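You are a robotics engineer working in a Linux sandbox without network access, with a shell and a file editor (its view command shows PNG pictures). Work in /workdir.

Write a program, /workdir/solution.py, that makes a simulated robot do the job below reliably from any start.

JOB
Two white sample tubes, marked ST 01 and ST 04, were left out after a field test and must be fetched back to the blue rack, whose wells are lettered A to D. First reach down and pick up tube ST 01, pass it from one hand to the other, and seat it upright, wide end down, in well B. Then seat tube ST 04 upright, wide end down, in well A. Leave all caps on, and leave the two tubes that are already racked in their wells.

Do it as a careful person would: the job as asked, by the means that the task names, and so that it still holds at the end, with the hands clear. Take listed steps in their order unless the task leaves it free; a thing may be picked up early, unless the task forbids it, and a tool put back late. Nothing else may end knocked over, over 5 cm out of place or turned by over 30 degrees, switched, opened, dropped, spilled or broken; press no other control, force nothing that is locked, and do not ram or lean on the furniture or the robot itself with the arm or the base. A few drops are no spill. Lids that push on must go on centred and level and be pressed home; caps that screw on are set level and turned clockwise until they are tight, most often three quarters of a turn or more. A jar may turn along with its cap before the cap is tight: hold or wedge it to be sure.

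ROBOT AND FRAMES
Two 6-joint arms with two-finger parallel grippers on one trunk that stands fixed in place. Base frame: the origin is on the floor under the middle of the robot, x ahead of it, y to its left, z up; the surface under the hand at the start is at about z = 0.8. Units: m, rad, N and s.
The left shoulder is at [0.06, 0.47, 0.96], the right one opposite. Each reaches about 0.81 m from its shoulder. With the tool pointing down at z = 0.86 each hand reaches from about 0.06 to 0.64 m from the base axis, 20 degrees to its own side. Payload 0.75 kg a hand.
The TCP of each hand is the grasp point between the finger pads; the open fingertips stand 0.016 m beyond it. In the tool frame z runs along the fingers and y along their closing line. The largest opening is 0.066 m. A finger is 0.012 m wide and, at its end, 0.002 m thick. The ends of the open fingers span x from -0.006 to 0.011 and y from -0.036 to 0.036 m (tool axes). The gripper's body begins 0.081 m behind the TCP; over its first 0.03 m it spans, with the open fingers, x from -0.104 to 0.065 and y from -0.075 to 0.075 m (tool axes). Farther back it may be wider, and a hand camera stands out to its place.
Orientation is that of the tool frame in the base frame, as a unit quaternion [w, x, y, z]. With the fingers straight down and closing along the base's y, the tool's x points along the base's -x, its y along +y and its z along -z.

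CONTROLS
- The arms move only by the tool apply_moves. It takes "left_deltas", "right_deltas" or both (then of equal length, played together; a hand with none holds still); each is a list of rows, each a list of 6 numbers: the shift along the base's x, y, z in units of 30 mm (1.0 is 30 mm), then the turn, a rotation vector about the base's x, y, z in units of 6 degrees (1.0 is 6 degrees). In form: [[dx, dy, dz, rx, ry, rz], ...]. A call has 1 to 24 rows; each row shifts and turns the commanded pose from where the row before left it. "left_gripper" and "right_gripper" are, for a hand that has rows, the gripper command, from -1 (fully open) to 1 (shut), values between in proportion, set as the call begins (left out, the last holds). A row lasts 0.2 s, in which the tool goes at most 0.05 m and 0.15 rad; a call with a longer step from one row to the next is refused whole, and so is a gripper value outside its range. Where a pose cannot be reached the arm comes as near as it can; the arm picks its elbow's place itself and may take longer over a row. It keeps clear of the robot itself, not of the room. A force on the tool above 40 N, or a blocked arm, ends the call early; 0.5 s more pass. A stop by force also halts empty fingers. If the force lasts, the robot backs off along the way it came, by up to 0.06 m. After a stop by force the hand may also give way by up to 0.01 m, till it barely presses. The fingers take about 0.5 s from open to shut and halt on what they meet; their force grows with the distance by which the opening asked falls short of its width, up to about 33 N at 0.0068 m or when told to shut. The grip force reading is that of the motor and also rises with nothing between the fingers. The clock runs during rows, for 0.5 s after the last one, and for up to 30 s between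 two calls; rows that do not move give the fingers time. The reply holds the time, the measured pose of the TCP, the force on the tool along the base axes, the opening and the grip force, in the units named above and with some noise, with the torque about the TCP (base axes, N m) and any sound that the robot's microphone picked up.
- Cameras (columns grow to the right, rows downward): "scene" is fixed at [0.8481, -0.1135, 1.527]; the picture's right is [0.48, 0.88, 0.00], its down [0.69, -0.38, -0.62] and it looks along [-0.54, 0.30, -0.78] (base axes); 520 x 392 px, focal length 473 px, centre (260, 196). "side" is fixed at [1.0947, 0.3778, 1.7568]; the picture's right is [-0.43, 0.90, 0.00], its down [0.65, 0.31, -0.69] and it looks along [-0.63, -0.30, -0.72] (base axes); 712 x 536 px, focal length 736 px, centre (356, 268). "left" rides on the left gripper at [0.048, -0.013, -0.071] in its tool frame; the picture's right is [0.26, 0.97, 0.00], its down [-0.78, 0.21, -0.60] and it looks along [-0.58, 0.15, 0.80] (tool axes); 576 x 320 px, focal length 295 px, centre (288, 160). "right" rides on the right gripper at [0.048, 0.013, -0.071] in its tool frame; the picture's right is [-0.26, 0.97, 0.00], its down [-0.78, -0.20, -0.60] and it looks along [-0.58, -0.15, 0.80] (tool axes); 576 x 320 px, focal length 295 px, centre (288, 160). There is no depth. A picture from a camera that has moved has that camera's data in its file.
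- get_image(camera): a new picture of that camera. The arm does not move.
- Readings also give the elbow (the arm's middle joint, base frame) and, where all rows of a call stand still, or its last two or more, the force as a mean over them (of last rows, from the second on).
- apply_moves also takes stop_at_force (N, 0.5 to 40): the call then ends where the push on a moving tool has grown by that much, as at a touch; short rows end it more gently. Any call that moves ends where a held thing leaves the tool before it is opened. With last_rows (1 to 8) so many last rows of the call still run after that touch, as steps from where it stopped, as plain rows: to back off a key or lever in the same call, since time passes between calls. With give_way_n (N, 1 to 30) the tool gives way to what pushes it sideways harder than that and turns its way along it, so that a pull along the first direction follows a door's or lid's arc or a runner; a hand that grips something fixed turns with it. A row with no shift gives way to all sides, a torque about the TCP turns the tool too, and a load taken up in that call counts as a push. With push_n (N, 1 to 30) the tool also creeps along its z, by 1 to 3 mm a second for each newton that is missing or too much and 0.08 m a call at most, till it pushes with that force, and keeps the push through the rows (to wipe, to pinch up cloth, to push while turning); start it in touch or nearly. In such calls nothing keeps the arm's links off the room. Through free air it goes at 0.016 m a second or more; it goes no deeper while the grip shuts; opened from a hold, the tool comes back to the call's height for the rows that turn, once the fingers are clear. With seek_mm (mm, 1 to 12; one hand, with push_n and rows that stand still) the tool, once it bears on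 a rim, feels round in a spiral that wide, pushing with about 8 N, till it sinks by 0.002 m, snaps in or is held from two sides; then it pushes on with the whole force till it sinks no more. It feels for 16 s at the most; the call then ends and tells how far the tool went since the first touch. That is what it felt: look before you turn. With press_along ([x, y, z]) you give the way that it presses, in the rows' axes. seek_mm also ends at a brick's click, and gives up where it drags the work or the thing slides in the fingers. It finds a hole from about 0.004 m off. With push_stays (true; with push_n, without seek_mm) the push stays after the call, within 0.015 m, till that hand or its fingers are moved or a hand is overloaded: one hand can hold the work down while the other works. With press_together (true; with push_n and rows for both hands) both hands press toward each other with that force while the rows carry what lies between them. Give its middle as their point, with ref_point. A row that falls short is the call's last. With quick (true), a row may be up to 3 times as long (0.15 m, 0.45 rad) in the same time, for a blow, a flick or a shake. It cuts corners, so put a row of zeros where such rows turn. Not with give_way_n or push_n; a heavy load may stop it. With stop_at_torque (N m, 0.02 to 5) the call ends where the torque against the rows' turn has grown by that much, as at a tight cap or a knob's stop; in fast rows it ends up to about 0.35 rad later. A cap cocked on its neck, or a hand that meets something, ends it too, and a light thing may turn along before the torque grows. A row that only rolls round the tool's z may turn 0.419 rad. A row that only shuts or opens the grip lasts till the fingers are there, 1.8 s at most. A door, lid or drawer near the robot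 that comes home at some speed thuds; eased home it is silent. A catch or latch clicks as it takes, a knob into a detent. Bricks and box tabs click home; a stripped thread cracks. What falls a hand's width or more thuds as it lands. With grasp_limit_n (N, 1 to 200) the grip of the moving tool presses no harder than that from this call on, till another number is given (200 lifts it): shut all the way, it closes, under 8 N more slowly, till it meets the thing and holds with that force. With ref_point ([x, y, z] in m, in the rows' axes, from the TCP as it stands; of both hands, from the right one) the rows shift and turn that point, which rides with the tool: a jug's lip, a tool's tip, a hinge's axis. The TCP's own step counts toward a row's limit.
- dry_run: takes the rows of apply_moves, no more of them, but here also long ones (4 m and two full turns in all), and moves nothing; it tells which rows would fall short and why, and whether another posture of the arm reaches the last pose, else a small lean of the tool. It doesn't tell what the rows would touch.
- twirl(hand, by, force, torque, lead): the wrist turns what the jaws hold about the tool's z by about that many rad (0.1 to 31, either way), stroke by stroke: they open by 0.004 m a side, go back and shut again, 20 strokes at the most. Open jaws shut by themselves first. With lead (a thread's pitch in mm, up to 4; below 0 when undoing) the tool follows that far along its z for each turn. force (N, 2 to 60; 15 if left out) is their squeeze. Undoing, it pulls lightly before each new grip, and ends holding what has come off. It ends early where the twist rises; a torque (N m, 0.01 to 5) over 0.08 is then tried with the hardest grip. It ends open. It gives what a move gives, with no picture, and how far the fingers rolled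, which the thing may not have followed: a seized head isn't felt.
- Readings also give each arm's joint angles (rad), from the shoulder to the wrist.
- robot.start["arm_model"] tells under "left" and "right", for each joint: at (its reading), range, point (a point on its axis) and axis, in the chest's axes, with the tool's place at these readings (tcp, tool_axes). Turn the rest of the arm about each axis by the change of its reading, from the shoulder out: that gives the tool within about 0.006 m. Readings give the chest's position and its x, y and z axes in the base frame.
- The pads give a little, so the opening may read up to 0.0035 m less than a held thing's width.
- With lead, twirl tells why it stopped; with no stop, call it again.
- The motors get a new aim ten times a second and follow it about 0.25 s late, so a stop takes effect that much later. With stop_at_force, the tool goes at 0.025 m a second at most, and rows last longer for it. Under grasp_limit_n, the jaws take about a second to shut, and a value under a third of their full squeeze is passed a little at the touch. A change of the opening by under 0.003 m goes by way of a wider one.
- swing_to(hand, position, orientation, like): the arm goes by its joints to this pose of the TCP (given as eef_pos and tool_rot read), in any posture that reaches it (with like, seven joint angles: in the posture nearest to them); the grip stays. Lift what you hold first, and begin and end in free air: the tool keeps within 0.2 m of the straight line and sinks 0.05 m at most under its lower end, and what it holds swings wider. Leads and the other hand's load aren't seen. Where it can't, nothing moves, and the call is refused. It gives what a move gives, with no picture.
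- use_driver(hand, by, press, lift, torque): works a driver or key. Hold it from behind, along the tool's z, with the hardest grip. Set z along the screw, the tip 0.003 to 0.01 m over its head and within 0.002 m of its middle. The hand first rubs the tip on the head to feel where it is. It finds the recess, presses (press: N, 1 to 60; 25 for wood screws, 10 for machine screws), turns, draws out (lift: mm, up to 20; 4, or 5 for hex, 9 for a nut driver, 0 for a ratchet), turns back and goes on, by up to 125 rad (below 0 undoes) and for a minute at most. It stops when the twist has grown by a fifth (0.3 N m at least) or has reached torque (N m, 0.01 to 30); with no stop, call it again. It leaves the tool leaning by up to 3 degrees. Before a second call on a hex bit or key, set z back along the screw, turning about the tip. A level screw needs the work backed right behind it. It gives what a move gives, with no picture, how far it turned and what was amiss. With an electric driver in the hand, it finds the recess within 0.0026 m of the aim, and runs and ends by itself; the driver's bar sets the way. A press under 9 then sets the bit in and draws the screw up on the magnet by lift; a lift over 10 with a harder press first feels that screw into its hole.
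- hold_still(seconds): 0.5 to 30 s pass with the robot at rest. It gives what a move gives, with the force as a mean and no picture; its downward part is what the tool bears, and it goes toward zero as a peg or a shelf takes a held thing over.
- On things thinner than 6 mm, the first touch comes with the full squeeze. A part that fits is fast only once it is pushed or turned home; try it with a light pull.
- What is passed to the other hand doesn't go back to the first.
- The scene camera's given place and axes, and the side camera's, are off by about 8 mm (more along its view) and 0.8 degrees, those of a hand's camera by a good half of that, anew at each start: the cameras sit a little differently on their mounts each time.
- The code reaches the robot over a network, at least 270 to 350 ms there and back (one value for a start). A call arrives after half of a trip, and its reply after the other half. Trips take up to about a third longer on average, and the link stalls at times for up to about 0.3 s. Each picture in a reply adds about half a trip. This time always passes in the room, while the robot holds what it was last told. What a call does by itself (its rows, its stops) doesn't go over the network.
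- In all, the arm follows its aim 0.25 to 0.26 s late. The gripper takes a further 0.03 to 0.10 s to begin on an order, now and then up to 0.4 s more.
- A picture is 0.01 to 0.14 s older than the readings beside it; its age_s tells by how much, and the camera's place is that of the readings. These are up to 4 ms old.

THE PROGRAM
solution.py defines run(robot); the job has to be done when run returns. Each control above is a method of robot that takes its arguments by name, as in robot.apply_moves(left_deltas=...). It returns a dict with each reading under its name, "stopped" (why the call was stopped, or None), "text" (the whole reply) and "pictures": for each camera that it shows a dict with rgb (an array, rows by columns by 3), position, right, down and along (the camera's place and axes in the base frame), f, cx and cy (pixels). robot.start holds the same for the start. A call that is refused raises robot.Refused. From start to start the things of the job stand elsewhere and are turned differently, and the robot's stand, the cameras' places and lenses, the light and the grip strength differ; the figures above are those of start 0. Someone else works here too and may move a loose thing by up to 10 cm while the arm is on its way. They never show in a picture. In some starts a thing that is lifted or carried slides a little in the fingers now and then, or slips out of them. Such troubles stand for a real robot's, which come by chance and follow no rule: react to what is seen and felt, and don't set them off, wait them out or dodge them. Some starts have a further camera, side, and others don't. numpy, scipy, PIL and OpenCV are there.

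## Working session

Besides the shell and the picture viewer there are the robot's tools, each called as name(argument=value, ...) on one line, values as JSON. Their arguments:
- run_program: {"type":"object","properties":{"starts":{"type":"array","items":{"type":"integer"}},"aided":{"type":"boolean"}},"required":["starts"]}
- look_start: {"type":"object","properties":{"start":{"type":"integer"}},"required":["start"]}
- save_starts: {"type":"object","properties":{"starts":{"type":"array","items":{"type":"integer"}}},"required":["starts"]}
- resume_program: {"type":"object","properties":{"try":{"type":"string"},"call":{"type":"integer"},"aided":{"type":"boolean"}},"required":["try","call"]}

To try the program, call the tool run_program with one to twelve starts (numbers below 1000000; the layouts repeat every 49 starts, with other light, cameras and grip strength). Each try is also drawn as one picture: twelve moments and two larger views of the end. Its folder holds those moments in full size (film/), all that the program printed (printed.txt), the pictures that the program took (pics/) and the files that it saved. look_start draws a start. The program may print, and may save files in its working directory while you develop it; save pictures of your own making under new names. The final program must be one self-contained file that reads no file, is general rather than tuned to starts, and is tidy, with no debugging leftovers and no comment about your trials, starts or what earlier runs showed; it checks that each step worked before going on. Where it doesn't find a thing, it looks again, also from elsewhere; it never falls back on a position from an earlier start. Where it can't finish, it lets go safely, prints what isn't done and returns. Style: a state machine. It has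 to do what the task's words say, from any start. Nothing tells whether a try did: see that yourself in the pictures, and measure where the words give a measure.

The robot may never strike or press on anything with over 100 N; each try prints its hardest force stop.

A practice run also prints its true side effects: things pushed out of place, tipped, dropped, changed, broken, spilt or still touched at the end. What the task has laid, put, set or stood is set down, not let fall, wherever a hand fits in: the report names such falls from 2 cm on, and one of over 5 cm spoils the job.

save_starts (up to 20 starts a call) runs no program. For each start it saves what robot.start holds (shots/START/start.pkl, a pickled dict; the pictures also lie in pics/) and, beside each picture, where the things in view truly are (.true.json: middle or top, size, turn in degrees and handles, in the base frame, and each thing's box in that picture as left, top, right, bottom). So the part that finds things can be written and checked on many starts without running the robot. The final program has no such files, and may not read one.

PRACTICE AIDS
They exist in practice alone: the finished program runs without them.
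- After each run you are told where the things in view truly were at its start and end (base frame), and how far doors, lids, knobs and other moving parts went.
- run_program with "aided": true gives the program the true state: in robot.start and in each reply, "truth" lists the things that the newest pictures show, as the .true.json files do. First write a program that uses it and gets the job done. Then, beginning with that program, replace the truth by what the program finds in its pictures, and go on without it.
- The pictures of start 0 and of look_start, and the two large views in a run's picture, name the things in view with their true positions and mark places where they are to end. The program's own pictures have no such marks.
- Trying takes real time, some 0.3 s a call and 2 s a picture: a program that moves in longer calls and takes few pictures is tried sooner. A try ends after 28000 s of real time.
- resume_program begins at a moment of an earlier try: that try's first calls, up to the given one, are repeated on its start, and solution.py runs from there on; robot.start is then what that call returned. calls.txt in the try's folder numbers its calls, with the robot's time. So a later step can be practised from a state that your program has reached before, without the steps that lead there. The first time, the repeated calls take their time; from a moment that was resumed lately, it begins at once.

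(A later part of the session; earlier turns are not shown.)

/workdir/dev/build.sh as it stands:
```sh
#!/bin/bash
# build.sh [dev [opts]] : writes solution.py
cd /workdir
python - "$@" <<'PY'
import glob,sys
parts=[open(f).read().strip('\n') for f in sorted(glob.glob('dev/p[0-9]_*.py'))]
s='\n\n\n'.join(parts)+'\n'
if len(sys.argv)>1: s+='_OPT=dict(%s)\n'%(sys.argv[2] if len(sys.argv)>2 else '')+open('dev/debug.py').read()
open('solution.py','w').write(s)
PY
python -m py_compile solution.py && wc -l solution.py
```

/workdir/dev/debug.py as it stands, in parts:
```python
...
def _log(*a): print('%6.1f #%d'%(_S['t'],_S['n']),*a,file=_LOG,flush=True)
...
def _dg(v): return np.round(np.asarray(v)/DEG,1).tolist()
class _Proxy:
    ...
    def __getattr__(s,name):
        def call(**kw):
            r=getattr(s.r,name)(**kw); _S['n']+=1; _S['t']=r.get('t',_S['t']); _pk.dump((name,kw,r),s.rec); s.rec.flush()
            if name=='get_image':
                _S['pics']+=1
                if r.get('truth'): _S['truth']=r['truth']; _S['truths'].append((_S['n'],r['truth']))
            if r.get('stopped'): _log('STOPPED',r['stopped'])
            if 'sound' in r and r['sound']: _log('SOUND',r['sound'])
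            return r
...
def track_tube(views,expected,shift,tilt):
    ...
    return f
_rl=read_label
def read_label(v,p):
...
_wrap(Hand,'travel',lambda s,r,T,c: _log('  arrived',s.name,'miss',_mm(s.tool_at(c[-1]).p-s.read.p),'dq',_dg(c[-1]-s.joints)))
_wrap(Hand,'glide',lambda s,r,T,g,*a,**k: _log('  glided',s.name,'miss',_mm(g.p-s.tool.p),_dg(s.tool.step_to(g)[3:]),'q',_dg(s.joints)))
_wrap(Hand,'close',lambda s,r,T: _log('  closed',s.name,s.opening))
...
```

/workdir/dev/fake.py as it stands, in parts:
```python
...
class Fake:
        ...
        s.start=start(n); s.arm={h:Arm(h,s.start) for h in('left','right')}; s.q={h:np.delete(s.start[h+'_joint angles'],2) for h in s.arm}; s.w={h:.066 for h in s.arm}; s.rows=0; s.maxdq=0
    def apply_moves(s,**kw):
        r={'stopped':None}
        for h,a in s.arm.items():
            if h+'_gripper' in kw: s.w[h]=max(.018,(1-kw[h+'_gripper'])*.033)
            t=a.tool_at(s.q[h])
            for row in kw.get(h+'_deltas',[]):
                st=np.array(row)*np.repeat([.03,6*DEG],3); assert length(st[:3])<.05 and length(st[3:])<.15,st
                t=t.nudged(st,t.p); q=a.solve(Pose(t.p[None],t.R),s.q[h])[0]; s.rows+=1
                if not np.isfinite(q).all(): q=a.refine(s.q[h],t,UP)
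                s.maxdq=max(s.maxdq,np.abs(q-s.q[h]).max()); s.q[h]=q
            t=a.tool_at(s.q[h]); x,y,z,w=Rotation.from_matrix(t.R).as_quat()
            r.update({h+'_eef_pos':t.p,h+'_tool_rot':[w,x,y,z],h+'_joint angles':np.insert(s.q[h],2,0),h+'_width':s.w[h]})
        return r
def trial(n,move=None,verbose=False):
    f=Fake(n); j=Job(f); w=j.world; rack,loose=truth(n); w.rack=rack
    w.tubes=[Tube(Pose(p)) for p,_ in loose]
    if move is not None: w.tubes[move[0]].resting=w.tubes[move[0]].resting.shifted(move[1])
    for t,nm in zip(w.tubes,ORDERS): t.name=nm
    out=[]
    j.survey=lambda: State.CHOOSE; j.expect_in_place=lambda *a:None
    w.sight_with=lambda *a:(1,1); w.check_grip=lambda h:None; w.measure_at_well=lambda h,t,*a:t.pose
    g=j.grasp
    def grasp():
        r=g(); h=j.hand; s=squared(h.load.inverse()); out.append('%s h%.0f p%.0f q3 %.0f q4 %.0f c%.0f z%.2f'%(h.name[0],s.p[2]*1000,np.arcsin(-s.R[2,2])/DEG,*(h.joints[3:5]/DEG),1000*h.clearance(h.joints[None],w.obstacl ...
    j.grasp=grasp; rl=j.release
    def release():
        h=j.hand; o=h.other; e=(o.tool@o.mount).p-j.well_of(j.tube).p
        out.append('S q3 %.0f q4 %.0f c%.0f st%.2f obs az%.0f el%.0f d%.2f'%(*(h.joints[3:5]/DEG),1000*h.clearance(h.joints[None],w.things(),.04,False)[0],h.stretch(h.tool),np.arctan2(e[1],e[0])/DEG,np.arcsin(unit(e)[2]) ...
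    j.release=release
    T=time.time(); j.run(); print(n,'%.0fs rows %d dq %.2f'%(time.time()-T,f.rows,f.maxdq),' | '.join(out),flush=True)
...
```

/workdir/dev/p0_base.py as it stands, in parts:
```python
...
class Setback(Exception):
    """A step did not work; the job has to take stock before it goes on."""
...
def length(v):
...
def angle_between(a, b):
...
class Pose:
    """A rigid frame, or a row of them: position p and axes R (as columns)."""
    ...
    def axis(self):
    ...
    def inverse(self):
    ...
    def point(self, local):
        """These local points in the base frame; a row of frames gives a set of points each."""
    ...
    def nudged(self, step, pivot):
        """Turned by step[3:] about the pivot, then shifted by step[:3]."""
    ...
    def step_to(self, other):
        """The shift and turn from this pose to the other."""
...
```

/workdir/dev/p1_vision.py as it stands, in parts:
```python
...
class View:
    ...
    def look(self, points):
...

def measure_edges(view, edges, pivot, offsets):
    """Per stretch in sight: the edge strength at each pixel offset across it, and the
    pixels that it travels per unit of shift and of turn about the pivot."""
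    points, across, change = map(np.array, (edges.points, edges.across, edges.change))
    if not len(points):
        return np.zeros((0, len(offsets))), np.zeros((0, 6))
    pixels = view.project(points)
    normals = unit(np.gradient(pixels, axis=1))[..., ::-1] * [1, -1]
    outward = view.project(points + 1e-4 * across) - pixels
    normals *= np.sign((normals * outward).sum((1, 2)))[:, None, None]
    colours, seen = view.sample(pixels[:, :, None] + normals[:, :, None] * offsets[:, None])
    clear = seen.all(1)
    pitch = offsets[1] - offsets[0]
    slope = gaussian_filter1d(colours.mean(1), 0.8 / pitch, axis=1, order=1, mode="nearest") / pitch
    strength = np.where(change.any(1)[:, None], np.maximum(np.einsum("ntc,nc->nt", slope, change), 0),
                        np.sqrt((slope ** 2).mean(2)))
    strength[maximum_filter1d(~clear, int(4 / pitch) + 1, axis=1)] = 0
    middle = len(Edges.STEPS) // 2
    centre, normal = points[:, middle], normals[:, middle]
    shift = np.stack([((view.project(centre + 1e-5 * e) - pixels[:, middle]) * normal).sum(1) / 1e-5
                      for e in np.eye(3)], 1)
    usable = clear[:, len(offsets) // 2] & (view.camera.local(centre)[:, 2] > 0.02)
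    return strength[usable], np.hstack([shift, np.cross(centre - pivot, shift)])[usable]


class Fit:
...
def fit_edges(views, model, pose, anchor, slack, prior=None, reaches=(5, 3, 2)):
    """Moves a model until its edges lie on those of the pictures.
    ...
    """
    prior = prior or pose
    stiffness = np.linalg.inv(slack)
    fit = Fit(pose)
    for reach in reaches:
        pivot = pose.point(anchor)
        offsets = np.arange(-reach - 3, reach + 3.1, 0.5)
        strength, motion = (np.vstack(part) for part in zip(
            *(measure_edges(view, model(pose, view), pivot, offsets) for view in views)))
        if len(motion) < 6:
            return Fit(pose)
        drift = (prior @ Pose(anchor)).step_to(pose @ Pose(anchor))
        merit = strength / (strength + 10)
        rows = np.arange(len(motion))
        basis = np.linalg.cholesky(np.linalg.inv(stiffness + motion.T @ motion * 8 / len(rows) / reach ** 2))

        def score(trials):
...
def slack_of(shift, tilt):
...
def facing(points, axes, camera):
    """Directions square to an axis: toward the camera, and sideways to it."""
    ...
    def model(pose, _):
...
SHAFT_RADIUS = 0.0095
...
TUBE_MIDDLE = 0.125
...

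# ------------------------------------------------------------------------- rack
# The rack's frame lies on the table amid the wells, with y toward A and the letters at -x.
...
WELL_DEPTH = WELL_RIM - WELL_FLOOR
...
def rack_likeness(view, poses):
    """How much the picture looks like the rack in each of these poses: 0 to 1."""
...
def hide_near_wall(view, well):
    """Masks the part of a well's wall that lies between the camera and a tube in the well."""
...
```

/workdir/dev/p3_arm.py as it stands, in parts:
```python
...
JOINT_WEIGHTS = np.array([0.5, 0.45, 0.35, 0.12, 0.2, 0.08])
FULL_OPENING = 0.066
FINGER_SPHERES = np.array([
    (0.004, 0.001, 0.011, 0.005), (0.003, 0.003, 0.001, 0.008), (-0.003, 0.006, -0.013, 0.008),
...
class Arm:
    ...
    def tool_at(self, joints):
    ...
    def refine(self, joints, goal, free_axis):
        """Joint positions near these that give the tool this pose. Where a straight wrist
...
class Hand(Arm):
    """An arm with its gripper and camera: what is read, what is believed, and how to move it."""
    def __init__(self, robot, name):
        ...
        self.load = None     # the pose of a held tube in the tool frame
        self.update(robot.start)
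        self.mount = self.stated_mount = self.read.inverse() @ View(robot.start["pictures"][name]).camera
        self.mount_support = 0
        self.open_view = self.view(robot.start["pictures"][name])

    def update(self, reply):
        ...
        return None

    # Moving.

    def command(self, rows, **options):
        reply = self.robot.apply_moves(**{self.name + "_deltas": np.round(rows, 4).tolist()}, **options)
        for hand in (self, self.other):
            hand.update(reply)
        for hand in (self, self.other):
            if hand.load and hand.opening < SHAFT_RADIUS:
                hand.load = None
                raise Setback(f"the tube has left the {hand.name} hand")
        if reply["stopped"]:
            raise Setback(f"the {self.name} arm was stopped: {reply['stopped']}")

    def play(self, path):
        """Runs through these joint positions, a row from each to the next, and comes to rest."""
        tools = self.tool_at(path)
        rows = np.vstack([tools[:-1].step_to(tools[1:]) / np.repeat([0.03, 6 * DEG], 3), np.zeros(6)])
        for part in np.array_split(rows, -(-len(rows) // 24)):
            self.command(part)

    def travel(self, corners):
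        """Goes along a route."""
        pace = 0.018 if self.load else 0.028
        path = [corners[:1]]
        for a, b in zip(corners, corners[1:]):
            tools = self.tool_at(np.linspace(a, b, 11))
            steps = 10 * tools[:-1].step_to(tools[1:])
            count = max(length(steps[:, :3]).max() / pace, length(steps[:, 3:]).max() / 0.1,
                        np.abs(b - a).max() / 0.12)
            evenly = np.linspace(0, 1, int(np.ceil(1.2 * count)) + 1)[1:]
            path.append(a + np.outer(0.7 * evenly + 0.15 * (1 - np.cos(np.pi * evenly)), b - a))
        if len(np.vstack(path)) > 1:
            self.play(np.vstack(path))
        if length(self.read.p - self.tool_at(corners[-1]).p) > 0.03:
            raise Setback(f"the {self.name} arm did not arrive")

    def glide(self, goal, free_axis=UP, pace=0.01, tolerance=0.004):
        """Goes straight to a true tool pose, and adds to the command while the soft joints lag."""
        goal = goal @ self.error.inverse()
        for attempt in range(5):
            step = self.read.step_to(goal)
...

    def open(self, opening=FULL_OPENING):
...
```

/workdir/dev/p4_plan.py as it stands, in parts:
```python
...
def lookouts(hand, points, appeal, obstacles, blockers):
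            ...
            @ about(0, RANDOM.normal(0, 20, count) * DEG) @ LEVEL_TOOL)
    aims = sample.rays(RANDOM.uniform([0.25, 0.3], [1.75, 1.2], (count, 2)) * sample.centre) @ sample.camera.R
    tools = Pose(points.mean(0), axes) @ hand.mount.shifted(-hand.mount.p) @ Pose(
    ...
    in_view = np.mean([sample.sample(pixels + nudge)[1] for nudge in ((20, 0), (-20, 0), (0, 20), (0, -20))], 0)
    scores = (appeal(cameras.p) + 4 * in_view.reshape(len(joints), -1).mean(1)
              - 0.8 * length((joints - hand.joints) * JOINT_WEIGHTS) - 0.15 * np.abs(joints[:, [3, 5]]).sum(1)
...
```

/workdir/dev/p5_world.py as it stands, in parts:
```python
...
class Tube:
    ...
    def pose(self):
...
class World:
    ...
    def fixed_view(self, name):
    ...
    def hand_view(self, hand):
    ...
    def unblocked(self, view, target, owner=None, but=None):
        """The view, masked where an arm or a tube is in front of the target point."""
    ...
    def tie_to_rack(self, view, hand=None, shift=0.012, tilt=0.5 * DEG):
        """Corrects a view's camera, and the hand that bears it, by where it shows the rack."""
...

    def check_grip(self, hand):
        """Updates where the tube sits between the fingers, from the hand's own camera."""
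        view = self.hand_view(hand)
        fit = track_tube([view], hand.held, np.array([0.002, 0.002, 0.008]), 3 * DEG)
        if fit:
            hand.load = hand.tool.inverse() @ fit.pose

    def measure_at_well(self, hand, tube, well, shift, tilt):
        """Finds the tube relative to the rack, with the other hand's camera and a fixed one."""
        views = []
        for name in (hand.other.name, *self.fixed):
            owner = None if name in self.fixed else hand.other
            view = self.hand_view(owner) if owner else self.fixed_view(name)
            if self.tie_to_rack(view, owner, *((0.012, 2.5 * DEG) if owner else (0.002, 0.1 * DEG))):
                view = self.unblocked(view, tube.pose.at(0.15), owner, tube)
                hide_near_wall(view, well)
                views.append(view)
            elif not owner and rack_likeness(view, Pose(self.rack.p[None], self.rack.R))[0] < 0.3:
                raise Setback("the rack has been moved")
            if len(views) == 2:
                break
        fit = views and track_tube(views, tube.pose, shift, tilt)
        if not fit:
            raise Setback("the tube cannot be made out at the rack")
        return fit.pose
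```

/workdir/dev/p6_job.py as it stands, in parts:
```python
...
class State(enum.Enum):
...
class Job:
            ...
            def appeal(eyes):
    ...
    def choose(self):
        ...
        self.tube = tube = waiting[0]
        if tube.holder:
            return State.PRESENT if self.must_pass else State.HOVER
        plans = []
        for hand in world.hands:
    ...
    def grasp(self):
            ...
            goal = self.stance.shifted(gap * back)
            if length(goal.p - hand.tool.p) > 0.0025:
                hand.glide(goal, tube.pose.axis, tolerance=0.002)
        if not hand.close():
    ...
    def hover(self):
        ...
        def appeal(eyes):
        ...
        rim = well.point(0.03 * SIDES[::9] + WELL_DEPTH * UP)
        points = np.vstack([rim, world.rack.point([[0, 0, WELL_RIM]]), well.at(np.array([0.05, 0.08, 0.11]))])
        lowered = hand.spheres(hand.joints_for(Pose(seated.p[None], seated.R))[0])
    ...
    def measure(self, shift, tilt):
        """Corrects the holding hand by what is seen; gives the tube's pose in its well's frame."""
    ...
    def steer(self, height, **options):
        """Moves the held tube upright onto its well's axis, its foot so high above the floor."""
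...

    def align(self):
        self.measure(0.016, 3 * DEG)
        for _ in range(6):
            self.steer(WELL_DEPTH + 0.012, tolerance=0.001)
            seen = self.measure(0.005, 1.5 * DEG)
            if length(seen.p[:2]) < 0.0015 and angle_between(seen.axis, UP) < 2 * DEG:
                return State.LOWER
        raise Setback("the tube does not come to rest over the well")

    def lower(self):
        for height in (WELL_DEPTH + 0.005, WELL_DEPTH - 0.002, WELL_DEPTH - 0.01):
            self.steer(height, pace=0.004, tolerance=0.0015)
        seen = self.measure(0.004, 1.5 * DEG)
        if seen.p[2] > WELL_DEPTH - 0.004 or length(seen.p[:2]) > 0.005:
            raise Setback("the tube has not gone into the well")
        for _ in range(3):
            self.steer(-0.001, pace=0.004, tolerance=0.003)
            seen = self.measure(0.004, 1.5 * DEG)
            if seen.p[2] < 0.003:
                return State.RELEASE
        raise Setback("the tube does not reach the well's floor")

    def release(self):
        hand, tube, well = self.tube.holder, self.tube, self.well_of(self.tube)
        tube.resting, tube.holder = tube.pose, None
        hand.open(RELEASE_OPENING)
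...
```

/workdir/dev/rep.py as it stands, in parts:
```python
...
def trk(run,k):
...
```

run_program(starts=[1,2,3])

```text
start 1: the program ran to its end; ended at 94 s after 66 calls; force stops 0; side effects: none; picture: runs/007_start1/film.png
truly, at the start (base frame, m): sample tube middle [0.577, 0.164, 0.895], turned 166.0 degrees; rack well B top [0.534, -0.082, 0.808], turned -90.0 degrees; sample tube middle [0.355, 0.085, 0.895], turned 123.0 degrees; rack well A top [0.534, -0.016, 0.808], turned -90.0 degrees; tube cap middle [0.355, 0.085, 0.986], turned 123.0 degrees; tube cap middle [0.534, -0.148, 0.995], turned -80.0 degrees; tube cap middle [0.534, -0.214, 0.995], turned -105.0 degrees; sample tube middle [0.534, -0.148, 0.903], turned -80.0 degrees; sample tube middle [0.534, -0.214, 0.903], turned -105.0 degrees; blue tube rack middle [0.53, -0.115, 0.819], turned -90.0 degrees; tube cap middle [0.577, 0.164, 0.986], turned 166.0 degrees; crust crumb middle [0.505, 0.209, 0.804], turned -71.0 degrees; crust crumb middle [0.519, 0.237, 0.804], turned -37.0 degrees; crust crumb middle [0.555, 0.197, 0.803], turned 88.0 degrees; crust crumb middle [0.564, 0.212, 0.803], turned 82.0 degrees; crust crumb middle [0.614, 0.138, 0.803], turned -87.0 degrees
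truly, at the end (base frame, m): sample tube middle [0.577, 0.164, 0.895], turned 166.0 degrees; rack well B top [0.534, -0.082, 0.808], turned -90.0 degrees; sample tube middle [0.355, 0.085, 0.895], turned 123.0 degrees; rack well A top [0.534, -0.016, 0.808], turned -90.0 degrees; tube cap middle [0.534, -0.148, 0.995], turned -80.0 degrees; tube cap middle [0.534, -0.214, 0.995], turned -105.0 degrees; sample tube middle [0.534, -0.148, 0.903], turned -80.0 degrees; sample tube middle [0.534, -0.214, 0.903], turned -105.0 degrees; tube cap middle [0.355, 0.085, 0.986], turned 123.0 degrees; blue tube rack middle [0.53, -0.115, 0.819], turned -90.0 degrees; tube cap middle [0.577, 0.164, 0.986], turned 166.0 degrees; crust crumb middle [0.557, 0.365, 0.804], turned -38.0 degrees; tester power switch middle [0.736, -0.353, 0.891], turned to -0.0 degrees (shut 0.0, open 18.0); crust crumb middle [0.519, 0.237, 0.804], turned -37.0 degrees; crust crumb middle [0.505, 0.209, 0.804], turned -71.0 degrees; crust crumb middle [0.677, 0.041, 0.803], turned 41.0 degrees
truly, parts that move: tester power switch turns from 0 (shut) to 18 (open) degrees: -0 at the start, -0 to -0 on the way, -0 at the end

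start 2: the program ran to its end; ended at 100 s after 66 calls; force stops 0; side effects: none; picture: runs/007_start2/film.png
truly, at the start (base frame, m): sample tube middle [0.539, 0.145, 0.895], turned 32.0 degrees; rack well B top [0.534, -0.082, 0.808], turned -90.0 degrees; sample tube middle [0.466, 0.069, 0.895], turned -77.0 degrees; rack well A top [0.534, -0.016, 0.808], turned -90.0 degrees; tube cap middle [0.464, 0.069, 0.987], turned -77.0 degrees; tube cap middle [0.534, -0.148, 0.995], turned -80.0 degrees; tube cap middle [0.534, -0.214, 0.995], turned -105.0 degrees; tube cap middle [0.539, 0.145, 0.986], turned 32.0 degrees; sample tube middle [0.534, -0.148, 0.903], turned -80.0 degrees; sample tube middle [0.534, -0.214, 0.903], turned -105.0 degrees; blue tube rack middle [0.53, -0.115, 0.819], turned -90.0 degrees; crust crumb middle [0.505, 0.209, 0.804], turned -71.0 degrees; crust crumb middle [0.519, 0.237, 0.804], turned -37.0 degrees; crust crumb middle [0.584, 0.248, 0.804], turned 28.0 degrees; crust crumb middle [0.554, 0.321, 0.804], turned 0.0 degrees; crust crumb middle [0.677, 0.041, 0.803], turned 41.0 degrees
truly, at the end (base frame, m): sample tube middle [0.539, 0.145, 0.895], turned 32.0 degrees; rack well B top [0.534, -0.082, 0.808], turned -90.0 degrees; sample tube middle [0.466, 0.069, 0.895], turned -77.0 degrees; rack well A top [0.534, -0.016, 0.808], turned -90.0 degrees; tube cap middle [0.534, -0.148, 0.995], turned -80.0 degrees; tube cap middle [0.534, -0.214, 0.995], turned -105.0 degrees; sample tube middle [0.534, -0.148, 0.903], turned -80.0 degrees; sample tube middle [0.534, -0.214, 0.903], turned -105.0 degrees; tube cap middle [0.464, 0.069, 0.987], turned -77.0 degrees; blue tube rack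 middle [0.53, -0.115, 0.819], turned -90.0 degrees; tube cap middle [0.539, 0.145, 0.986], turned 32.0 degrees; crust crumb middle [0.557, 0.365, 0.804], turned -38.0 degrees; crust crumb middle [0.554, 0.321, 0.804], turned 0.0 degrees; tester power switch middle [0.736, -0.353, 0.891], turned to -0.0 degrees (shut 0.0, open 18.0); crust crumb middle [0.519, 0.237, 0.804], turned -37.0 degrees; crust crumb middle [0.505, 0.209, 0.804], turned -71.0 degrees
truly, parts that move: tester power switch turns from 0 (shut) to 18 (open) degrees: -0 at the start, -0 to -0 on the way, -0 at the end

start 3: the program ran to its end; ended at 100 s after 66 calls; force stops 0; side effects: none; picture: runs/007_start3/film.png
truly, at the start (base frame, m): sample tube middle [0.579, 0.148, 0.895], turned 119.0 degrees; rack well B top [0.534, -0.082, 0.808], turned -90.0 degrees; sample tube middle [0.316, 0.088, 0.895], turned -82.0 degrees; rack well A top [0.534, -0.016, 0.808], turned -90.0 degrees; tube cap middle [0.534, -0.148, 0.995], turned -80.0 degrees; tube cap middle [0.316, 0.088, 0.986], turned -82.0 degrees; tube cap middle [0.534, -0.214, 0.995], turned -105.0 degrees; sample tube middle [0.534, -0.148, 0.903], turned -80.0 degrees; sample tube middle [0.534, -0.214, 0.903], turned -105.0 degrees; gravel stone middle [0.487, 0.776, 0.805], turned 44.0 degrees; blue tube rack middle [0.53, -0.115, 0.819], turned -90.0 degrees; gravel stone middle [0.497, 0.79, 0.803], turned -33.0 degrees; pebble middle [0.496, 0.813, 0.804], turned -47.0 degrees; gravel stone middle [0.493, 0.839, 0.805], turned -20.0 degrees; gravel stone middle [0.486, 0.866, 0.804], turned 48.0 degrees; pebble middle [0.517, 0.793, 0.804], turned -64.0 degrees
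truly, at the end (base frame, m): sample tube middle [0.579, 0.148, 0.895], turned 119.0 degrees; rack well B top [0.534, -0.082, 0.808], turned -90.0 degrees; sample tube middle [0.316, 0.088, 0.895], turned -82.0 degrees; rack well A top [0.534, -0.016, 0.808], turned -90.0 degrees; tube cap middle [0.534, -0.148, 0.995], turned -80.0 degrees; tube cap middle [0.534, -0.214, 0.995], turned -105.0 degrees; sample tube middle [0.534, -0.148, 0.903], turned -80.0 degrees; sample tube middle [0.534, -0.214, 0.903], turned -105.0 degrees; blue tube rack middle [0.53, -0.115, 0.819], turned -90.0 degrees; tube cap middle [0.316, 0.088, 0.986], turned -82.0 degrees; tube cap middle [0.579, 0.148, 0.986], turned 119.0 degrees; crust crumb middle [0.557, 0.365, 0.804], turned -38.0 degrees; crust crumb middle [0.554, 0.321, 0.804], turned 0.0 degrees; crust crumb middle [0.573, 0.441, 0.803], turned -72.0 degrees; crust crumb middle [0.519, 0.237, 0.804], turned -37.0 degrees; crust crumb middle [0.505, 0.209, 0.804], turned -71.0 degrees
```

```bash
cd /workdir; cat runs/007_start1/out.txt; head -8 runs/007_start2/out.txt;  python - <<'EOF'
import re,numpy as np
for s in(1,2,3):
    L=[l for l in open(f'runs/007_start{s}/out.txt') if 'lead' in l]
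    A=np.array([[float(x) for x in re.findall(r'-?\d+\.\d*',l)] for l in L])[:,6:]
    print(s,'plus',A[-4:].mean(0).round(2),'minus',A[28:36].mean(0).round(2),'width',(A[-4:].mean(0)-A[28:36].mean(0)).round(2))
EOF
```

```text
swing left dt 1.7 maxdq 49 dist 0.20 miss [-0.5 -1.6  0.5  0.2 -0.7 -0.7] None []
swing left dt 2.1 maxdq 55 dist 0.24 miss [-0.  -0.1 -0.8  1.5 -0.6 -1.4] None []
swing left dt 1.7 maxdq 39 dist 0.11 miss [-0.  -0.2 -0.6  0.1 -0.7  0. ] None []
swing left dt 2.0 maxdq 50 dist 0.03 miss [-0.  -0.2 -0.6 -4.6  0.3  4.6] None []
swing left dt 3.7 maxdq 135 dist 0.03 miss [ 0.2 -0.3 -0.4  4.6 -0.3 -4.7] None []
swing left dt 1.1 maxdq 5 dist 0.01 miss [ 0.1 -0.3  0.1 -0.   0.3  0. ] None []
swing left dt 2.4 maxdq 72 dist 0.25 miss [-0.4 -1.3  0.1  0.1  0.2  0. ] None []
swing right dt 2.1 maxdq 60 dist 0.20 miss [-0.1 -2.6  0.1 -0.9 -0.4  0.5] None []
1 [ 0.    0.    0.63 -0.63 -0.17  0.69] lead [ 0.02 -2.27 -0.37 -0.15 -0.06 -0.03]
1 [ 0.    0.    0.63 -0.4  -0.17  0.8 ] lead [ 0.12 -1.97 -0.22 -0.23  0.09  0.  ]
1 [ 0.    0.    0.8  -0.23 -0.17  0.8 ] lead [ 0.22 -1.67 -0.24 -0.25  0.24  0.15]
1 [ 0.11 -0.06  1.32 -0.23 -0.17  1.2 ] lead [ 0.21 -1.32 -0.61 -0.1   0.39 -0.1 ]
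1 [ 0.11 -0.06  1.72  0.   -0.17  1.6 ] lead [ 0.31 -1.02 -0.86 -0.18  0.54 -0.35]
1 [ 0.23 -0.06  1.72  0.17  0.    1.43] lead [ 0.29 -0.72 -0.71 -0.2   0.52 -0.03]
1 [ 0.34 -0.06  1.83  0.29  0.    1.6 ] lead [ 0.28 -0.42 -0.67 -0.16  0.67 -0.05]
1 [0.52 0.34 1.83 0.57 0.8  1.72] lead [ 0.21 -0.52 -0.52 -0.3   0.02 -0.01]
1 [0.63 0.34 1.83 0.74 0.8  2.01] lead [ 0.19 -0.22 -0.37 -0.32  0.17 -0.15]
1 [0.74 0.63 1.89 0.86 1.03 2.12] lead [ 0.18 -0.2  -0.28 -0.29  0.09 -0.12]
1 [0.8  0.8  2.01 1.09 1.15 2.18] lead [ 0.22 -0.08 -0.25 -0.37  0.12 -0.02]
1 [0.92 1.03 2.23 1.15 1.15 2.52] lead [ 0.21 -0.01 -0.32 -0.27  0.27 -0.22]
-1 [0.92 1.15 2.23 1.15 1.2  2.29] lead [ 0.11 -0.42 -0.47 -0.42  0.07 -0.14]
-1 [0.92 1.15 2.01 1.15 1.32 2.01] lead [ 0.01 -0.72 -0.4  -0.57 -0.2  -0.  ]
-1 [0.92 1.15 1.89 1.15 0.92 1.78] lead [-0.09 -1.02 -0.43 -0.72  0.05  0.08]
-1 [0.92 1.15 1.83 0.74 0.92 1.72] lead [-0.19 -1.32 -0.52 -0.47 -0.1  -0.01]
-1 [0.74 1.15 1.6  0.69 0.92 1.49] lead [-0.12 -1.62 -0.44 -0.57 -0.25  0.06]
-1 [0.63 1.15 1.43 0.69 0.8  1.2 ] lead [-0.11 -1.92 -0.42 -0.72 -0.28  0.2 ]
-1 [0.63 1.03 1.32 0.06 0.74 1.32] lead [-0.21 -2.11 -0.46 -0.24 -0.37 -0.06]
-1 [0.4  1.03 1.2  0.06 0.34 1.03] lead [-0.08 -2.41 -0.49 -0.39 -0.12  0.07]
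-1 [0.4  1.03 1.09 0.06 0.34 0.92] lead [-0.18 -2.71 -0.53 -0.54 -0.27  0.04]
-1 [0.23 0.8  0.4  0.06 0.34 0.29] lead [-0.11 -2.78  0.01 -0.69 -0.42  0.52]
-1 [0.11 0.52 0.4  0.06 0.23 0.29] lead [-0.09 -2.79 -0.14 -0.84 -0.46  0.37]
-1 [ 0.11  0.34  0.29 -0.34  0.23  0.29] lead [-0.19 -2.92 -0.18 -0.58 -0.61  0.22]
-1 [-0.06 -0.17  0.29 -0.34 -0.17 -0.11] lead [-0.12 -2.7  -0.33 -0.73 -0.36  0.47]
-1 [-0.06 -0.57  0.11 -0.92 -0.46  0.29] lead [-0.22 -2.6  -0.3  -0.31 -0.22 -0.08]
-1 [-0.29 -0.69 -0.11 -0.92 -0.46 -0.17] lead [-0.09 -2.79 -0.23 -0.46 -0.37  0.23]
-1 [-0.4  -0.86 -0.29 -0.92 -0.46 -0.4 ] lead [-0.08 -2.92 -0.2  -0.61 -0.52  0.31]
-1 [-0.69 -1.38 -0.29 -0.92 -0.86 -0.69] lead [ 0.11 -2.7  -0.35 -0.76 -0.27  0.44]
-1 [-0.69 -1.55 -0.4  -1.2  -0.86 -0.69] lead [ 0.01 -2.83 -0.39 -0.62 -0.42  0.29]
-1 [-0.69 -1.78 -0.69 -1.2  -0.86 -0.8 ] lead [-0.09 -2.9  -0.25 -0.77 -0.57  0.26]
-1 [-0.86 -2.29 -0.8  -1.72 -1.49 -0.8 ] lead [-0.02 -2.68 -0.29 -0.41 -0.09  0.11]
-1 [-0.97 -2.58 -0.8  -1.6  -1.49 -0.97] lead [-0.   -2.7  -0.44 -0.67 -0.24  0.13]
-1 [-0.97 -2.69 -0.97 -1.95 -1.49 -1.09] lead [-0.1  -2.88 -0.42 -0.48 -0.39  0.09]
-1 [-1.2  -2.98 -1.38 -1.83 -1.49 -1.72] lead [ 0.03 -2.9  -0.17 -0.74 -0.54  0.57]
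-1 [-1.2  -3.5  -1.49 -2.41 -1.78 -1.32] lead [-0.07 -2.68 -0.2  -0.32 -0.4   0.02]
1 [-1.2  -3.5  -1.38 -2.12 -1.89 -1.32] lead [ 0.03 -2.38 -0.17 -0.46 -0.14  0.17]
1 [-1.2  -3.5  -1.38 -2.12 -1.89 -0.97] lead [ 0.13 -2.08 -0.02 -0.31  0.01 -0.02]
1 [-1.2  -3.55 -1.32 -1.83 -1.66 -1.09] lead [ 0.23 -1.72  0.08 -0.44 -0.07  0.24]
1 [-1.09 -3.55 -0.97 -1.83 -1.66 -0.52] lead [ 0.21 -1.42 -0.12 -0.29  0.08 -0.18]
1 [-1.09 -3.55 -0.8  -1.6  -1.6  -0.4 ] lead [ 0.31 -1.12 -0.14 -0.37  0.17 -0.14]
1 [-0.97 -3.55 -0.57 -1.32 -1.38 -0.57] lead [ 0.3  -0.82 -0.22 -0.51  0.1   0.18]
1 [-0.86 -3.55 -0.29 -1.32 -1.38 -0.11] lead [ 0.28 -0.52 -0.35 -0.36  0.25 -0.13]
1 [-0.69 -3.5  -0.29 -0.92 -0.97 -0.29] lead [ 0.21 -0.28 -0.2  -0.61 -0.01  0.19]
1 [-0.57 -3.5  -0.11 -1.03 -0.97  0.23] lead [ 0.2   0.02 -0.23 -0.35  0.14 -0.18]
1 [-0.46 -2.98  0.   -0.92 -0.97  0.4 ] lead [ 0.18 -0.2  -0.19 -0.31  0.29 -0.2 ]
1 [-0.4  -2.75  0.11 -0.8  -0.97  0.4 ] lead [ 0.22 -0.12 -0.15 -0.28  0.44 -0.05]
1 [-0.29 -2.35  0.23 -0.63 -0.8   0.29] lead [ 0.21 -0.23 -0.12 -0.3   0.42  0.22]
1 [-0.17 -1.95  0.4  -0.4  -0.4   0.69] lead [ 0.2  -0.33 -0.14 -0.38  0.17 -0.03]
1 [-0.06 -1.66  0.4  -0.23 -0.29  0.63] lead [ 0.18 -0.31  0.01 -0.4   0.21  0.17]
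1 [ 0.   -1.55  0.8  -0.23 -0.29  0.92] lead [ 0.22 -0.13 -0.24 -0.25  0.36  0.04]
1 [ 0.   -1.38  1.03 -0.11 -0.29  1.03] lead [ 0.32  0.   -0.32 -0.21  0.51  0.07]
still [ 0.21 -0.11 -0.38 -0.21  0.51  0.07]
still [ 0.21 -0.11 -0.49 -0.33  0.51  0.07]
still [ 0.21 -0.23 -0.49 -0.33  0.51  0.07]
swing left dt 2.0 maxdq 50 dist 0.23 miss [-0.2 -1.6  0.3  0.1 -0.5 -0.2] None []
swing left dt 2.1 maxdq 54 dist 0.24 miss [-0.  -0.1 -0.8  2.1 -0.6 -1.8] None []
swing left dt 1.9 maxdq 38 dist 0.11 miss [-0.1 -0.2 -0.6 -0.5 -0.8  0.3] None []
swing left dt 2.1 maxdq 51 dist 0.03 miss [-0.  -0.2 -0.4 -1.3 -0.   1.5] None []
swing left dt 3.8 maxdq 139 dist 0.03 miss [-0.  -0.3 -0.6  4.6 -0.  -4.4] None []
swing left dt 1.1 maxdq 5 dist 0.01 miss [-0.  -0.3 -0.   0.3  0.2 -0.2] None []
swing left dt 2.6 maxdq 72 dist 0.25 miss [-0.  -1.5  0.1 -0.4  0.1  0.4] None []
swing right dt 2.2 maxdq 60 dist 0.20 miss [-0.2 -2.6  0.1 -0.5 -0.4 -0. ] None []
1 plus [ 0.23 -0.19 -0.17 -0.31  0.31  0.06] minus [-0.02 -2.78 -0.31 -0.6  -0.36  0.24] width [ 0.25  2.59  0.14  0.29  0.68 -0.18]
2 plus [ 0.1  -0.3  -0.22 -0.08  0.21 -0.17] minus [-0.11 -2.78 -0.19 -0.66 -0.36  0.17] width [ 0.21  2.47 -0.03  0.58  0.57 -0.34]
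3 plus [ 0.2  -0.46  0.04 -0.41 -0.03  0.12] minus [-0.08 -2.68 -0.42 -0.47 -0.29  0.1 ] width [0.28 2.22 0.46 0.06 0.26 0.02]
```

```bash
cd /workdir; python dev/rep.py runs/006_start0 '[16,17,18,32,33,34]' 3
```

```text
(no output)
```

View /workdir/dev/m0.png

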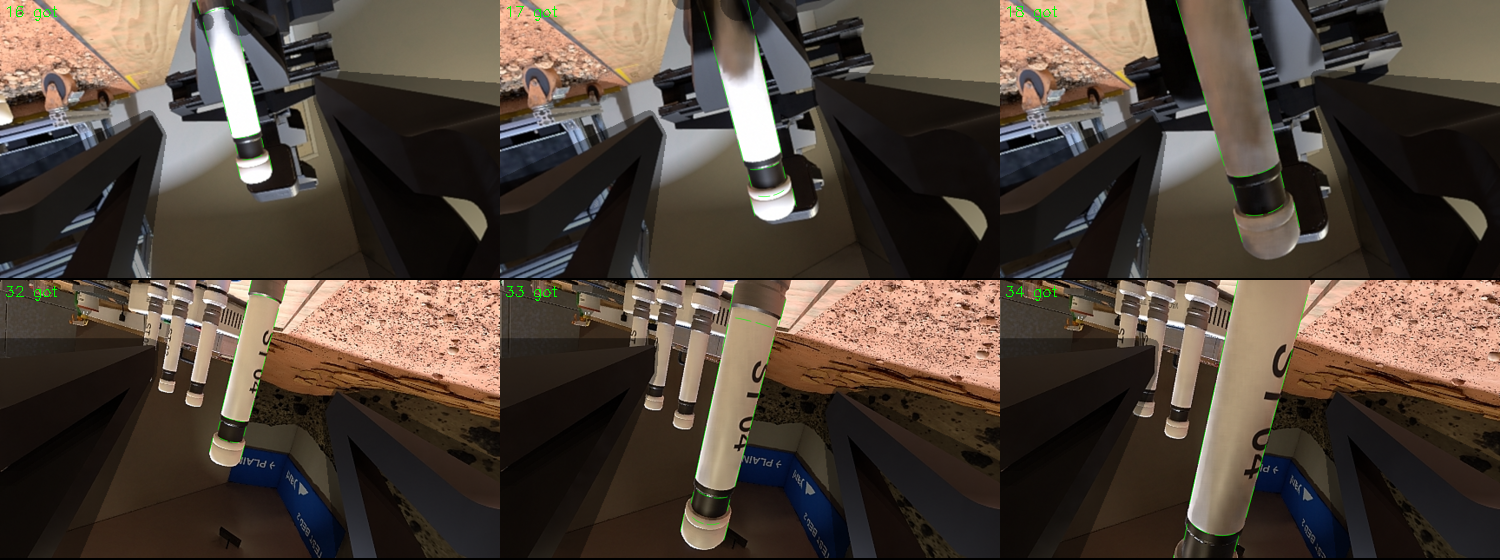

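```bash
cd /workdir; python - <<'EOF'
f='dev/p3_arm.py'; s=open(f).read()
a=s.index('    # Moving.')
s=s[:a]+'''    # Moving.

    def take_reply(self, reply):
        for hand in (self, self.other):
            hand.update(reply)
        if reply["stopped"] or "out of reach" in reply["text"]:
            self.aim, self.aim_known = self.joints, False
        for hand in (self, self.other):
            if hand.load and hand.opening < LEAST_HOLD:
                hand.load = None
                raise Setback(f"the tube has left the {hand.name} hand")
        if reply["stopped"]:
            raise Setback(f"the {self.name} arm was stopped: {reply['stopped']}")

    def command(self, rows, **options):
        self.take_reply(self.robot.apply_moves(**{self.name + "_deltas": np.round(rows, 4).tolist()}, **options))

    def play(self, aims):
        """Aims at these joint positions in turn, a row each, and comes to rest."""
        tools = self.tool_at(np.vstack([self.aim, aims, aims[-1]]))
        rows = tools[:-1].step_to(tools[1:]) / np.repeat([0.03, 6 * DEG], 3)
        self.aim = aims[-1]
        for part in np.array_split(rows, -(-len(rows) // 24)):
            self.command(part)
            if self.aim is not aims[-1] and not np.array_equal(self.aim, aims[-1]):
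                break

    def shoulder_lead(self, joints, change):
        """By how much the shoulder's aim must lead for it to turn this way against its friction."""
        reach = length((self.tool_at(joints).p - self.shoulder)[:2])
        return -0.35 * DEG if change > 0 else -4.4 * DEG * reach

    def travel(self, corners):
        """Goes along a route: by rows where the wrist stays bent, else by the joints."""
        for a, b in zip(corners, corners[1:]):
            if np.abs(b - a).max() < 1e-6:
                continue
            aim = b + SHOULDER * self.shoulder_lead(b, b[1] - self.joints[1])
            tools = self.tool_at(np.linspace(self.aim, aim, 11))
            steps = 10 * tools[:-1].step_to(tools[1:])
            distance = length(steps[:, :3]).max()
            if self.aim_known and min(a[4] * np.sign(b[4]), abs(b[4])) > 20 * DEG:
                count = max(distance / (0.018 if self.load else 0.028), length(steps[:, 3:]).max() / 0.1,
                            np.abs(b - a).max() / 0.12)
                evenly = np.linspace(0, 1, int(1.2 * count) + 2)[1:]
                self.play(self.aim + np.outer(0.7 * evenly + 0.15 * (1 - np.cos(np.pi * evenly)), aim - self.aim))
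            else:
                for joints in np.linspace(self.aim, aim, int(distance / 0.15) + 2)[1:]:
                    self.swing(joints)
            if length(self.read.p - self.tool_at(b).p) > 0.035:
                raise Setback(f"the {self.name} arm did not arrive")

    def swing(self, joints):
        tool = self.tool_at(joints)
        x, y, z, w = Rotation.from_matrix(tool.R).as_quat().tolist()
        reply = self.robot.swing_to(hand=self.name, position=tool.p.tolist(), orientation=[w, x, y, z],
                                    like=np.insert(joints, 2, 0).tolist())
        self.aim, self.aim_known = joints, True
        self.take_reply(reply)

    def glide(self, goal, free_axis=UP, pace=0.01, across=0.004, along=0.004):
        """Goes straight to a true tool pose, and tells whether the tool, or the foot of its tube,
        has come within these misses across and along the free axis. It never pushes hard."""
        goal = goal @ self.error.inverse()
        marks = self.error.point([self.load.p, self.load.at(0.08)] if self.load else [(0, 0, 0), (0.08, 0, 0)])
        for attempt in range(7):
            step = self.read.step_to(goal)
            misses = goal.point(marks) - self.read.point(marks)
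            level = abs(step[:3] @ free_axis) < along
            if level and (length(np.cross(misses, free_axis)) < [across, across + 0.0012]).all():
                return True
            if attempt:
                step[3:] -= (step[3:] @ free_axis) * free_axis
                step[:3] -= level * (step[:3] @ free_axis) * free_axis
            start, path = self.tool_at(self.joints), [self.joints]
            count = int(max(length(step[:3]) / pace, length(step[3:]) / 0.05)) + 1
            for part in np.arange(1, count + 1) / count:
                path.append(self.refine(path[-1], start.nudged(part * step, start.p), free_axis))
            lead, change = self.aim - self.joints, path[-1][1] - path[0][1]
            if abs(change) > 0.2 * DEG:
                wanted = self.shoulder_lead(path[0], change)
                lead[1] = max(lead[1], wanted) if change > 0 else min(lead[1], wanted)
            if self.aim_known:
                lead[:3] = np.clip(lead[:3], *LEAD_LIMITS)
            self.play(np.array(path) + lead)
        if length(self.read.p - goal.p) > 0.015:
            raise Setback(f"the {self.name} hand did not get to its place")
        return False

    def open(self, opening=FULL_OPENING):
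        self.load = None
        self.command(np.zeros((3, 6)), **{self.name + "_gripper": 1 - 2 * opening / FULL_OPENING})

    def close(self):
        """Shuts the fingers, and tells whether they have met something as thick as a tube."""
        self.command(np.zeros((5, 6)), **{self.name + "_gripper": 1.0})
        return LEAST_HOLD < self.opening < 0.03
'''
s=s.replace('''            if self.aim is not aims[-1] and not np.array_equal(self.aim, aims[-1]):
''','''            if not np.array_equal(self.aim, aims[-1]):
''')
s=s.replace('''FULL_OPENING = 0.066
''','''SHOULDER = np.eye(6)[1]
LEAD_LIMITS = np.array([[-0.7, -3.8, -1.8], [0.7, 0.5, 1.2]]) * DEG  # of waist, shoulder and elbow
FULL_OPENING, LEAST_HOLD = 0.066, 0.007
''')
s=s.replace('''        self.update(robot.start)
''','''        self.update(robot.start)
        self.aim, self.aim_known = self.joints, False  # the joint positions that are commanded
''')
open(f,'w').write(s)

f='dev/p1_vision.py'; s=open(f).read()
s=s.replace('def measure_edges(view, edges, pivot, offsets):','def measure_edges(view, edges, pivot, offsets, blur):')
s=s.replace('''slope = gaussian_filter1d(colours.mean(1), 0.8 / pitch, axis=1, order=1, mode="nearest") / pitch''','''slope = gaussian_filter1d(colours.mean(1), blur / pitch, axis=1, order=1, mode="nearest") / pitch''')
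s=s.replace('''measure_edges(view, model(pose, view), pivot, offsets) for view in views)))''','''measure_edges(view, model(pose, view), pivot, offsets, max(0.8, reach / 5)) for view in views)))''')
s=s.replace('''# ------------------------------------------------------------------------- rack''','''def slide_of(view, pose):
    """How far along its axis a tube lies from this pose, by its light and dark bands; None if unclear."""
    toward, side = facing(pose.at(TUBE_MIDDLE), pose.axis, view.camera.p)
    lateral = np.linspace(-0.5, 0.5, 5)[:, None]
    strip = SHAFT_RADIUS * (lateral * side + np.sqrt(1 - lateral ** 2) * toward)
    slides = np.arange(-0.06, 0.06, 0.0005)
    scores = -4 * np.abs(slides)
    for height, sign in ((0.089, 1), (0.163, -1), (0.1775, 1)):
        heights = height + slides[:, None] + np.r_[-8:0, 1:9] * 0.0005
        colours, seen = view.look(pose.at(heights)[:, :, None] + strip)
        below, above = np.split(np.log(colours.mean(-1) + 10), 2, 1)
        wide, sharp = np.median(above, 1) - np.median(below, 1), above[:, 1] - below[:, -2]
        contrast = np.sort(np.clip(sign * wide, -0.7, 0.7) + np.clip(sign * sharp, -0.7, 0.7), 1)[:, 1]
        scores += np.where(seen.all((1, 2)), contrast - 0.2, 0)
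    return slides[np.argmax(scores)] if scores.max() > 0.25 else None


# ------------------------------------------------------------------------- rack''')
open(f,'w').write(s)

f='dev/p5_world.py'; s=open(f).read()
a=s.index('    def check_grip'); 
s=s[:a]+'''    def check_grip(self, hand):
        """Updates how far the tube has slid between the fingers, from the hand's own camera."""
        view = self.hand_view(hand)
        view.image[..., 3] = 1
        slide = slide_of(view, hand.held)
        if slide is not None:
            hand.load = hand.load @ Pose(slide * UP)

    def measure_at_well(self, hand, tube, well, shift, tilt):
        """Finds the tube relative to the rack, from two cameras that agree on it."""
        views = []
        for name in (hand.other.name, *self.fixed):
            owner = None if name in self.fixed else hand.other
            view = self.hand_view(owner) if owner else self.fixed_view(name)
            if self.tie_to_rack(view, owner, *((0.012, 2.5 * DEG) if owner else (0.002, 0.1 * DEG))):
                view = self.unblocked(view, tube.pose.at(0.15), owner, tube)
                hide_near_wall(view, well)
                views.append(view)
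            elif not owner and rack_likeness(view, Pose(self.rack.p[None], self.rack.R))[0] < 0.3:
                raise Setback("the rack has been moved")
            fit = len(views) > 1 and track_tube(views, tube.pose, shift, tilt)
            if fit and sum(shows_tube(view, fit.pose) for view in views) > 1:
                return fit.pose
        raise Setback("the tube cannot be made out at the rack")
'''
open(f,'w').write(s)
f='dev/p1_vision.py'; s=open(f).read()
s=s.replace('''def slide_of(''','''def shows_tube(view, pose):
    """Whether a picture bears out a tube in just this pose."""
    fit = fit_edges([view], tube_edges, pose, TUBE_MIDDLE * UP, slack_of(0.0005, 0.3 * DEG), reaches=(2,))
    return fit.found >= 9 and fit.support > 0.6


def slide_of(''')
open(f,'w').write(s)

f='dev/p4_plan.py'; s=open(f).read()
s=s.replace('RANDOM.uniform([0.25, 0.3], [1.75, 1.2], (count, 2))','RANDOM.uniform([0.7, 0.35], [1.4, 1.3], (count, 2))').replace('appeal(cameras.p) + 4 * in_view','appeal(cameras.p) + 10 * in_view')
open(f,'w').write(s)
f='dev/p6_job.py'; s=open(f).read()
s=s.replace('''            if length(goal.p - hand.tool.p) > 0.0025:
                hand.glide(goal, tube.pose.axis, tolerance=0.002)''','''            hand.glide(goal, tube.pose.axis, across=0.004 if gap else 0.002)''').replace('''        if tube.holder:
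            grip = tube.holder.load
''','')
s=s.replace('np.array([0.05, 0.08, 0.11])','np.array([0.05, 0.09, 0.13, 0.17])')
a=s.index('    def align'); b=s.index('    def release')
s=s[:a]+'''    def align(self):
        self.measure(0.016, 3 * DEG)
        self.steer(WELL_DEPTH + 0.022)
        self.measure(0.006, 1.5 * DEG)
        for attempt in range(6):
            self.steer(WELL_DEPTH + 0.007, across=0.0008, along=0.003)
            seen = self.measure(0.004, 1.5 * DEG)
            if length(seen.p[:2]) < 0.0013 + 0.0002 * attempt and angle_between(seen.axis, UP) < 2 * DEG:
                return State.LOWER
        raise Setback("the tube does not come to rest over the well")

    def lower(self):
        for height in (WELL_DEPTH + 0.001, WELL_DEPTH - 0.004, WELL_DEPTH - 0.01):
            self.steer(height, pace=0.003, across=0.0015, along=0.003)
        seen = self.measure(0.004, 1.5 * DEG)
        if seen.p[2] > WELL_DEPTH - 0.004 or length(seen.p[:2]) > 0.005:
            raise Setback("the tube has not gone into the well")
        for _ in range(3):
            self.steer(-0.001, pace=0.004, across=0.002, along=0.002)
            seen = self.measure(0.004, 1.5 * DEG)
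            if seen.p[2] < 0.003:
                return State.RELEASE
        raise Setback("the tube does not reach the well's floor")

'''+s[b:]
open(f,'w').write(s)

f='dev/fake.py'; s=open(f).read()
s=s.replace("r={'stopped':None}","r={'stopped':None,'text':''}").replace("    def apply_moves(s,**kw):","""    def swing_to(s,hand,position,orientation,like):
        s.q[hand]=np.delete(like,2); s.rows+=8; return s.apply_moves()
    def apply_moves(s,**kw):""").replace("    f=Fake(n);","    Hand.shoulder_lead=lambda *a:0\n    f=Fake(n);")
open(f,'w').write(s)
f='dev/debug.py'; s=open(f).read()
s=s.replace("""            if r.get('stopped')""","""            for l in r.get('text','').split('\\n'):
                if 'out of reach' in l or 'sound' in l or 'heard' in l: _log('TEXT',l)
            if r.get('stopped')""").replace("""_log('  glided',s.name,'miss',""","""_log('  glided',s.name,r,'lead',_dg(s.aim-s.joints),'miss',""").replace(""",'q',_dg(s.joints)))""","))")
s=s.replace("_rl=read_label","""_so=slide_of
def slide_of(v,p):
    r=_so(v,p); _S['k']+=1; _log('  slide',_S['k'],r)
    _pk.dump(dict(views=[(v.image.astype(np.uint8),v.camera.p,v.camera.R,v.f,v.centre)],expected=(p.p,p.R),got=r is not None and (p.at(r),p.R) or None,truth=_S['truth']),open('trk%03d.pkl'%_S['k'],'wb'))
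    return r
_rl=read_label""").replace("_S['t']=r.get('t',_S['t'])","_S['t']=r.get('t',_S['t'])")
open(f,'w').write(s)
EOF
python dev/fake.py 'range(3)' | grep -v Both; python - <<'EOF'
import sys; sys.path.insert(0,'/workdir/dev')
from rep import *
for k in(14,15,19,35):
    vs,e,g,d=trk('/workdir/runs/006_start0',k); vs[0].image[...,3]=1; print(k,[slide_of(vs[0],e@Pose(s*UP)) for s in(0,.02,-.02)])
for k in(11,12,13,16,17,18,32,33,34,36,37):
    vs,e,g,d=trk('/workdir/runs/006_start0',k); f=track_tube(vs,e,d['shift'],d['tilt']); print(k,f and (f.found,f.in_sight,((f.pose.at(.125)-(g or e).at(.125))*1000).round(1),[shows_tube(v,f.pose) for v in vs]))
EOF
dev/build.sh dev
```

```text
0 7s rows 538 dq 0.10 l h102 p22 q3 -0 q4 -33 c73 z0.90 | r h154 p22 q3 77 q4 62 c13 z1.01 | S q3 -74 q4 66 c23 st0.54 obs az94 el31 d0.35 | l h127 p22 q3 -0 q4 -25 c98 z0.93 | S q3 36 q4 -9 c25 st0.50 obs az-140 el41 d0.31
1 7s rows 591 dq 0.10 l h102 p22 q3 -0 q4 -22 c73 z0.90 | r h154 p22 q3 74 q4 74 c13 z1.00 | S q3 -74 q4 66 c23 st0.54 obs az96 el41 d0.39 | l h126 p36 q3 0 q4 -7 c111 z0.93 | S q3 1 q4 16 c27 st0.53 obs az-134 el41 d0.32
2 6s rows 576 dq 0.11 l h102 p22 q3 -15 q4 -26 c40 z0.90 | r h154 p22 q3 73 q4 68 c13 z1.03 | S q3 -74 q4 66 c23 st0.54 obs az89 el40 d0.38 | l h127 p22 q3 -0 q4 -22 c98 z0.93 | S q3 35 q4 -9 c25 st0.50 obs az-139 el40 d0.33
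14 [np.float64(0.0045000000000000595), np.float64(-0.015499999999999958), np.float64(0.024500000000000077)]
15 [np.float64(-0.00649999999999995), None, np.float64(0.013500000000000068)]
19 [np.float64(0.0015000000000000568), np.float64(-0.01849999999999996), np.float64(0.021500000000000075)]
35 [None, None, None]
11 (26, 27, array([ 0.1,  0.3, -0. ]), [True])
12 (17, 19, array([ 0.4, -0.2,  0.7]), [True])
13 (9, 11, array([-0. ,  0. ,  1.6]), [True])
16 (16, 16, array([ 0., -0., -0.]), [True])
17 (14, 17, array([ 0., -0., -0.]), [True])
18 (14, 14, array([ 0., -0., -0.]), [True])
32 (19, 21, array([ 0., -0., -0.]), [True])
33 (20, 21, array([ 0.1, -0. , -3.9]), [True])
34 (11, 13, array([-0.,  0., -0.]), [True])
36 (33, 40, array([-0.2,  0.1, -0.3]), [False, True])
37 None
1696 solution.py
```

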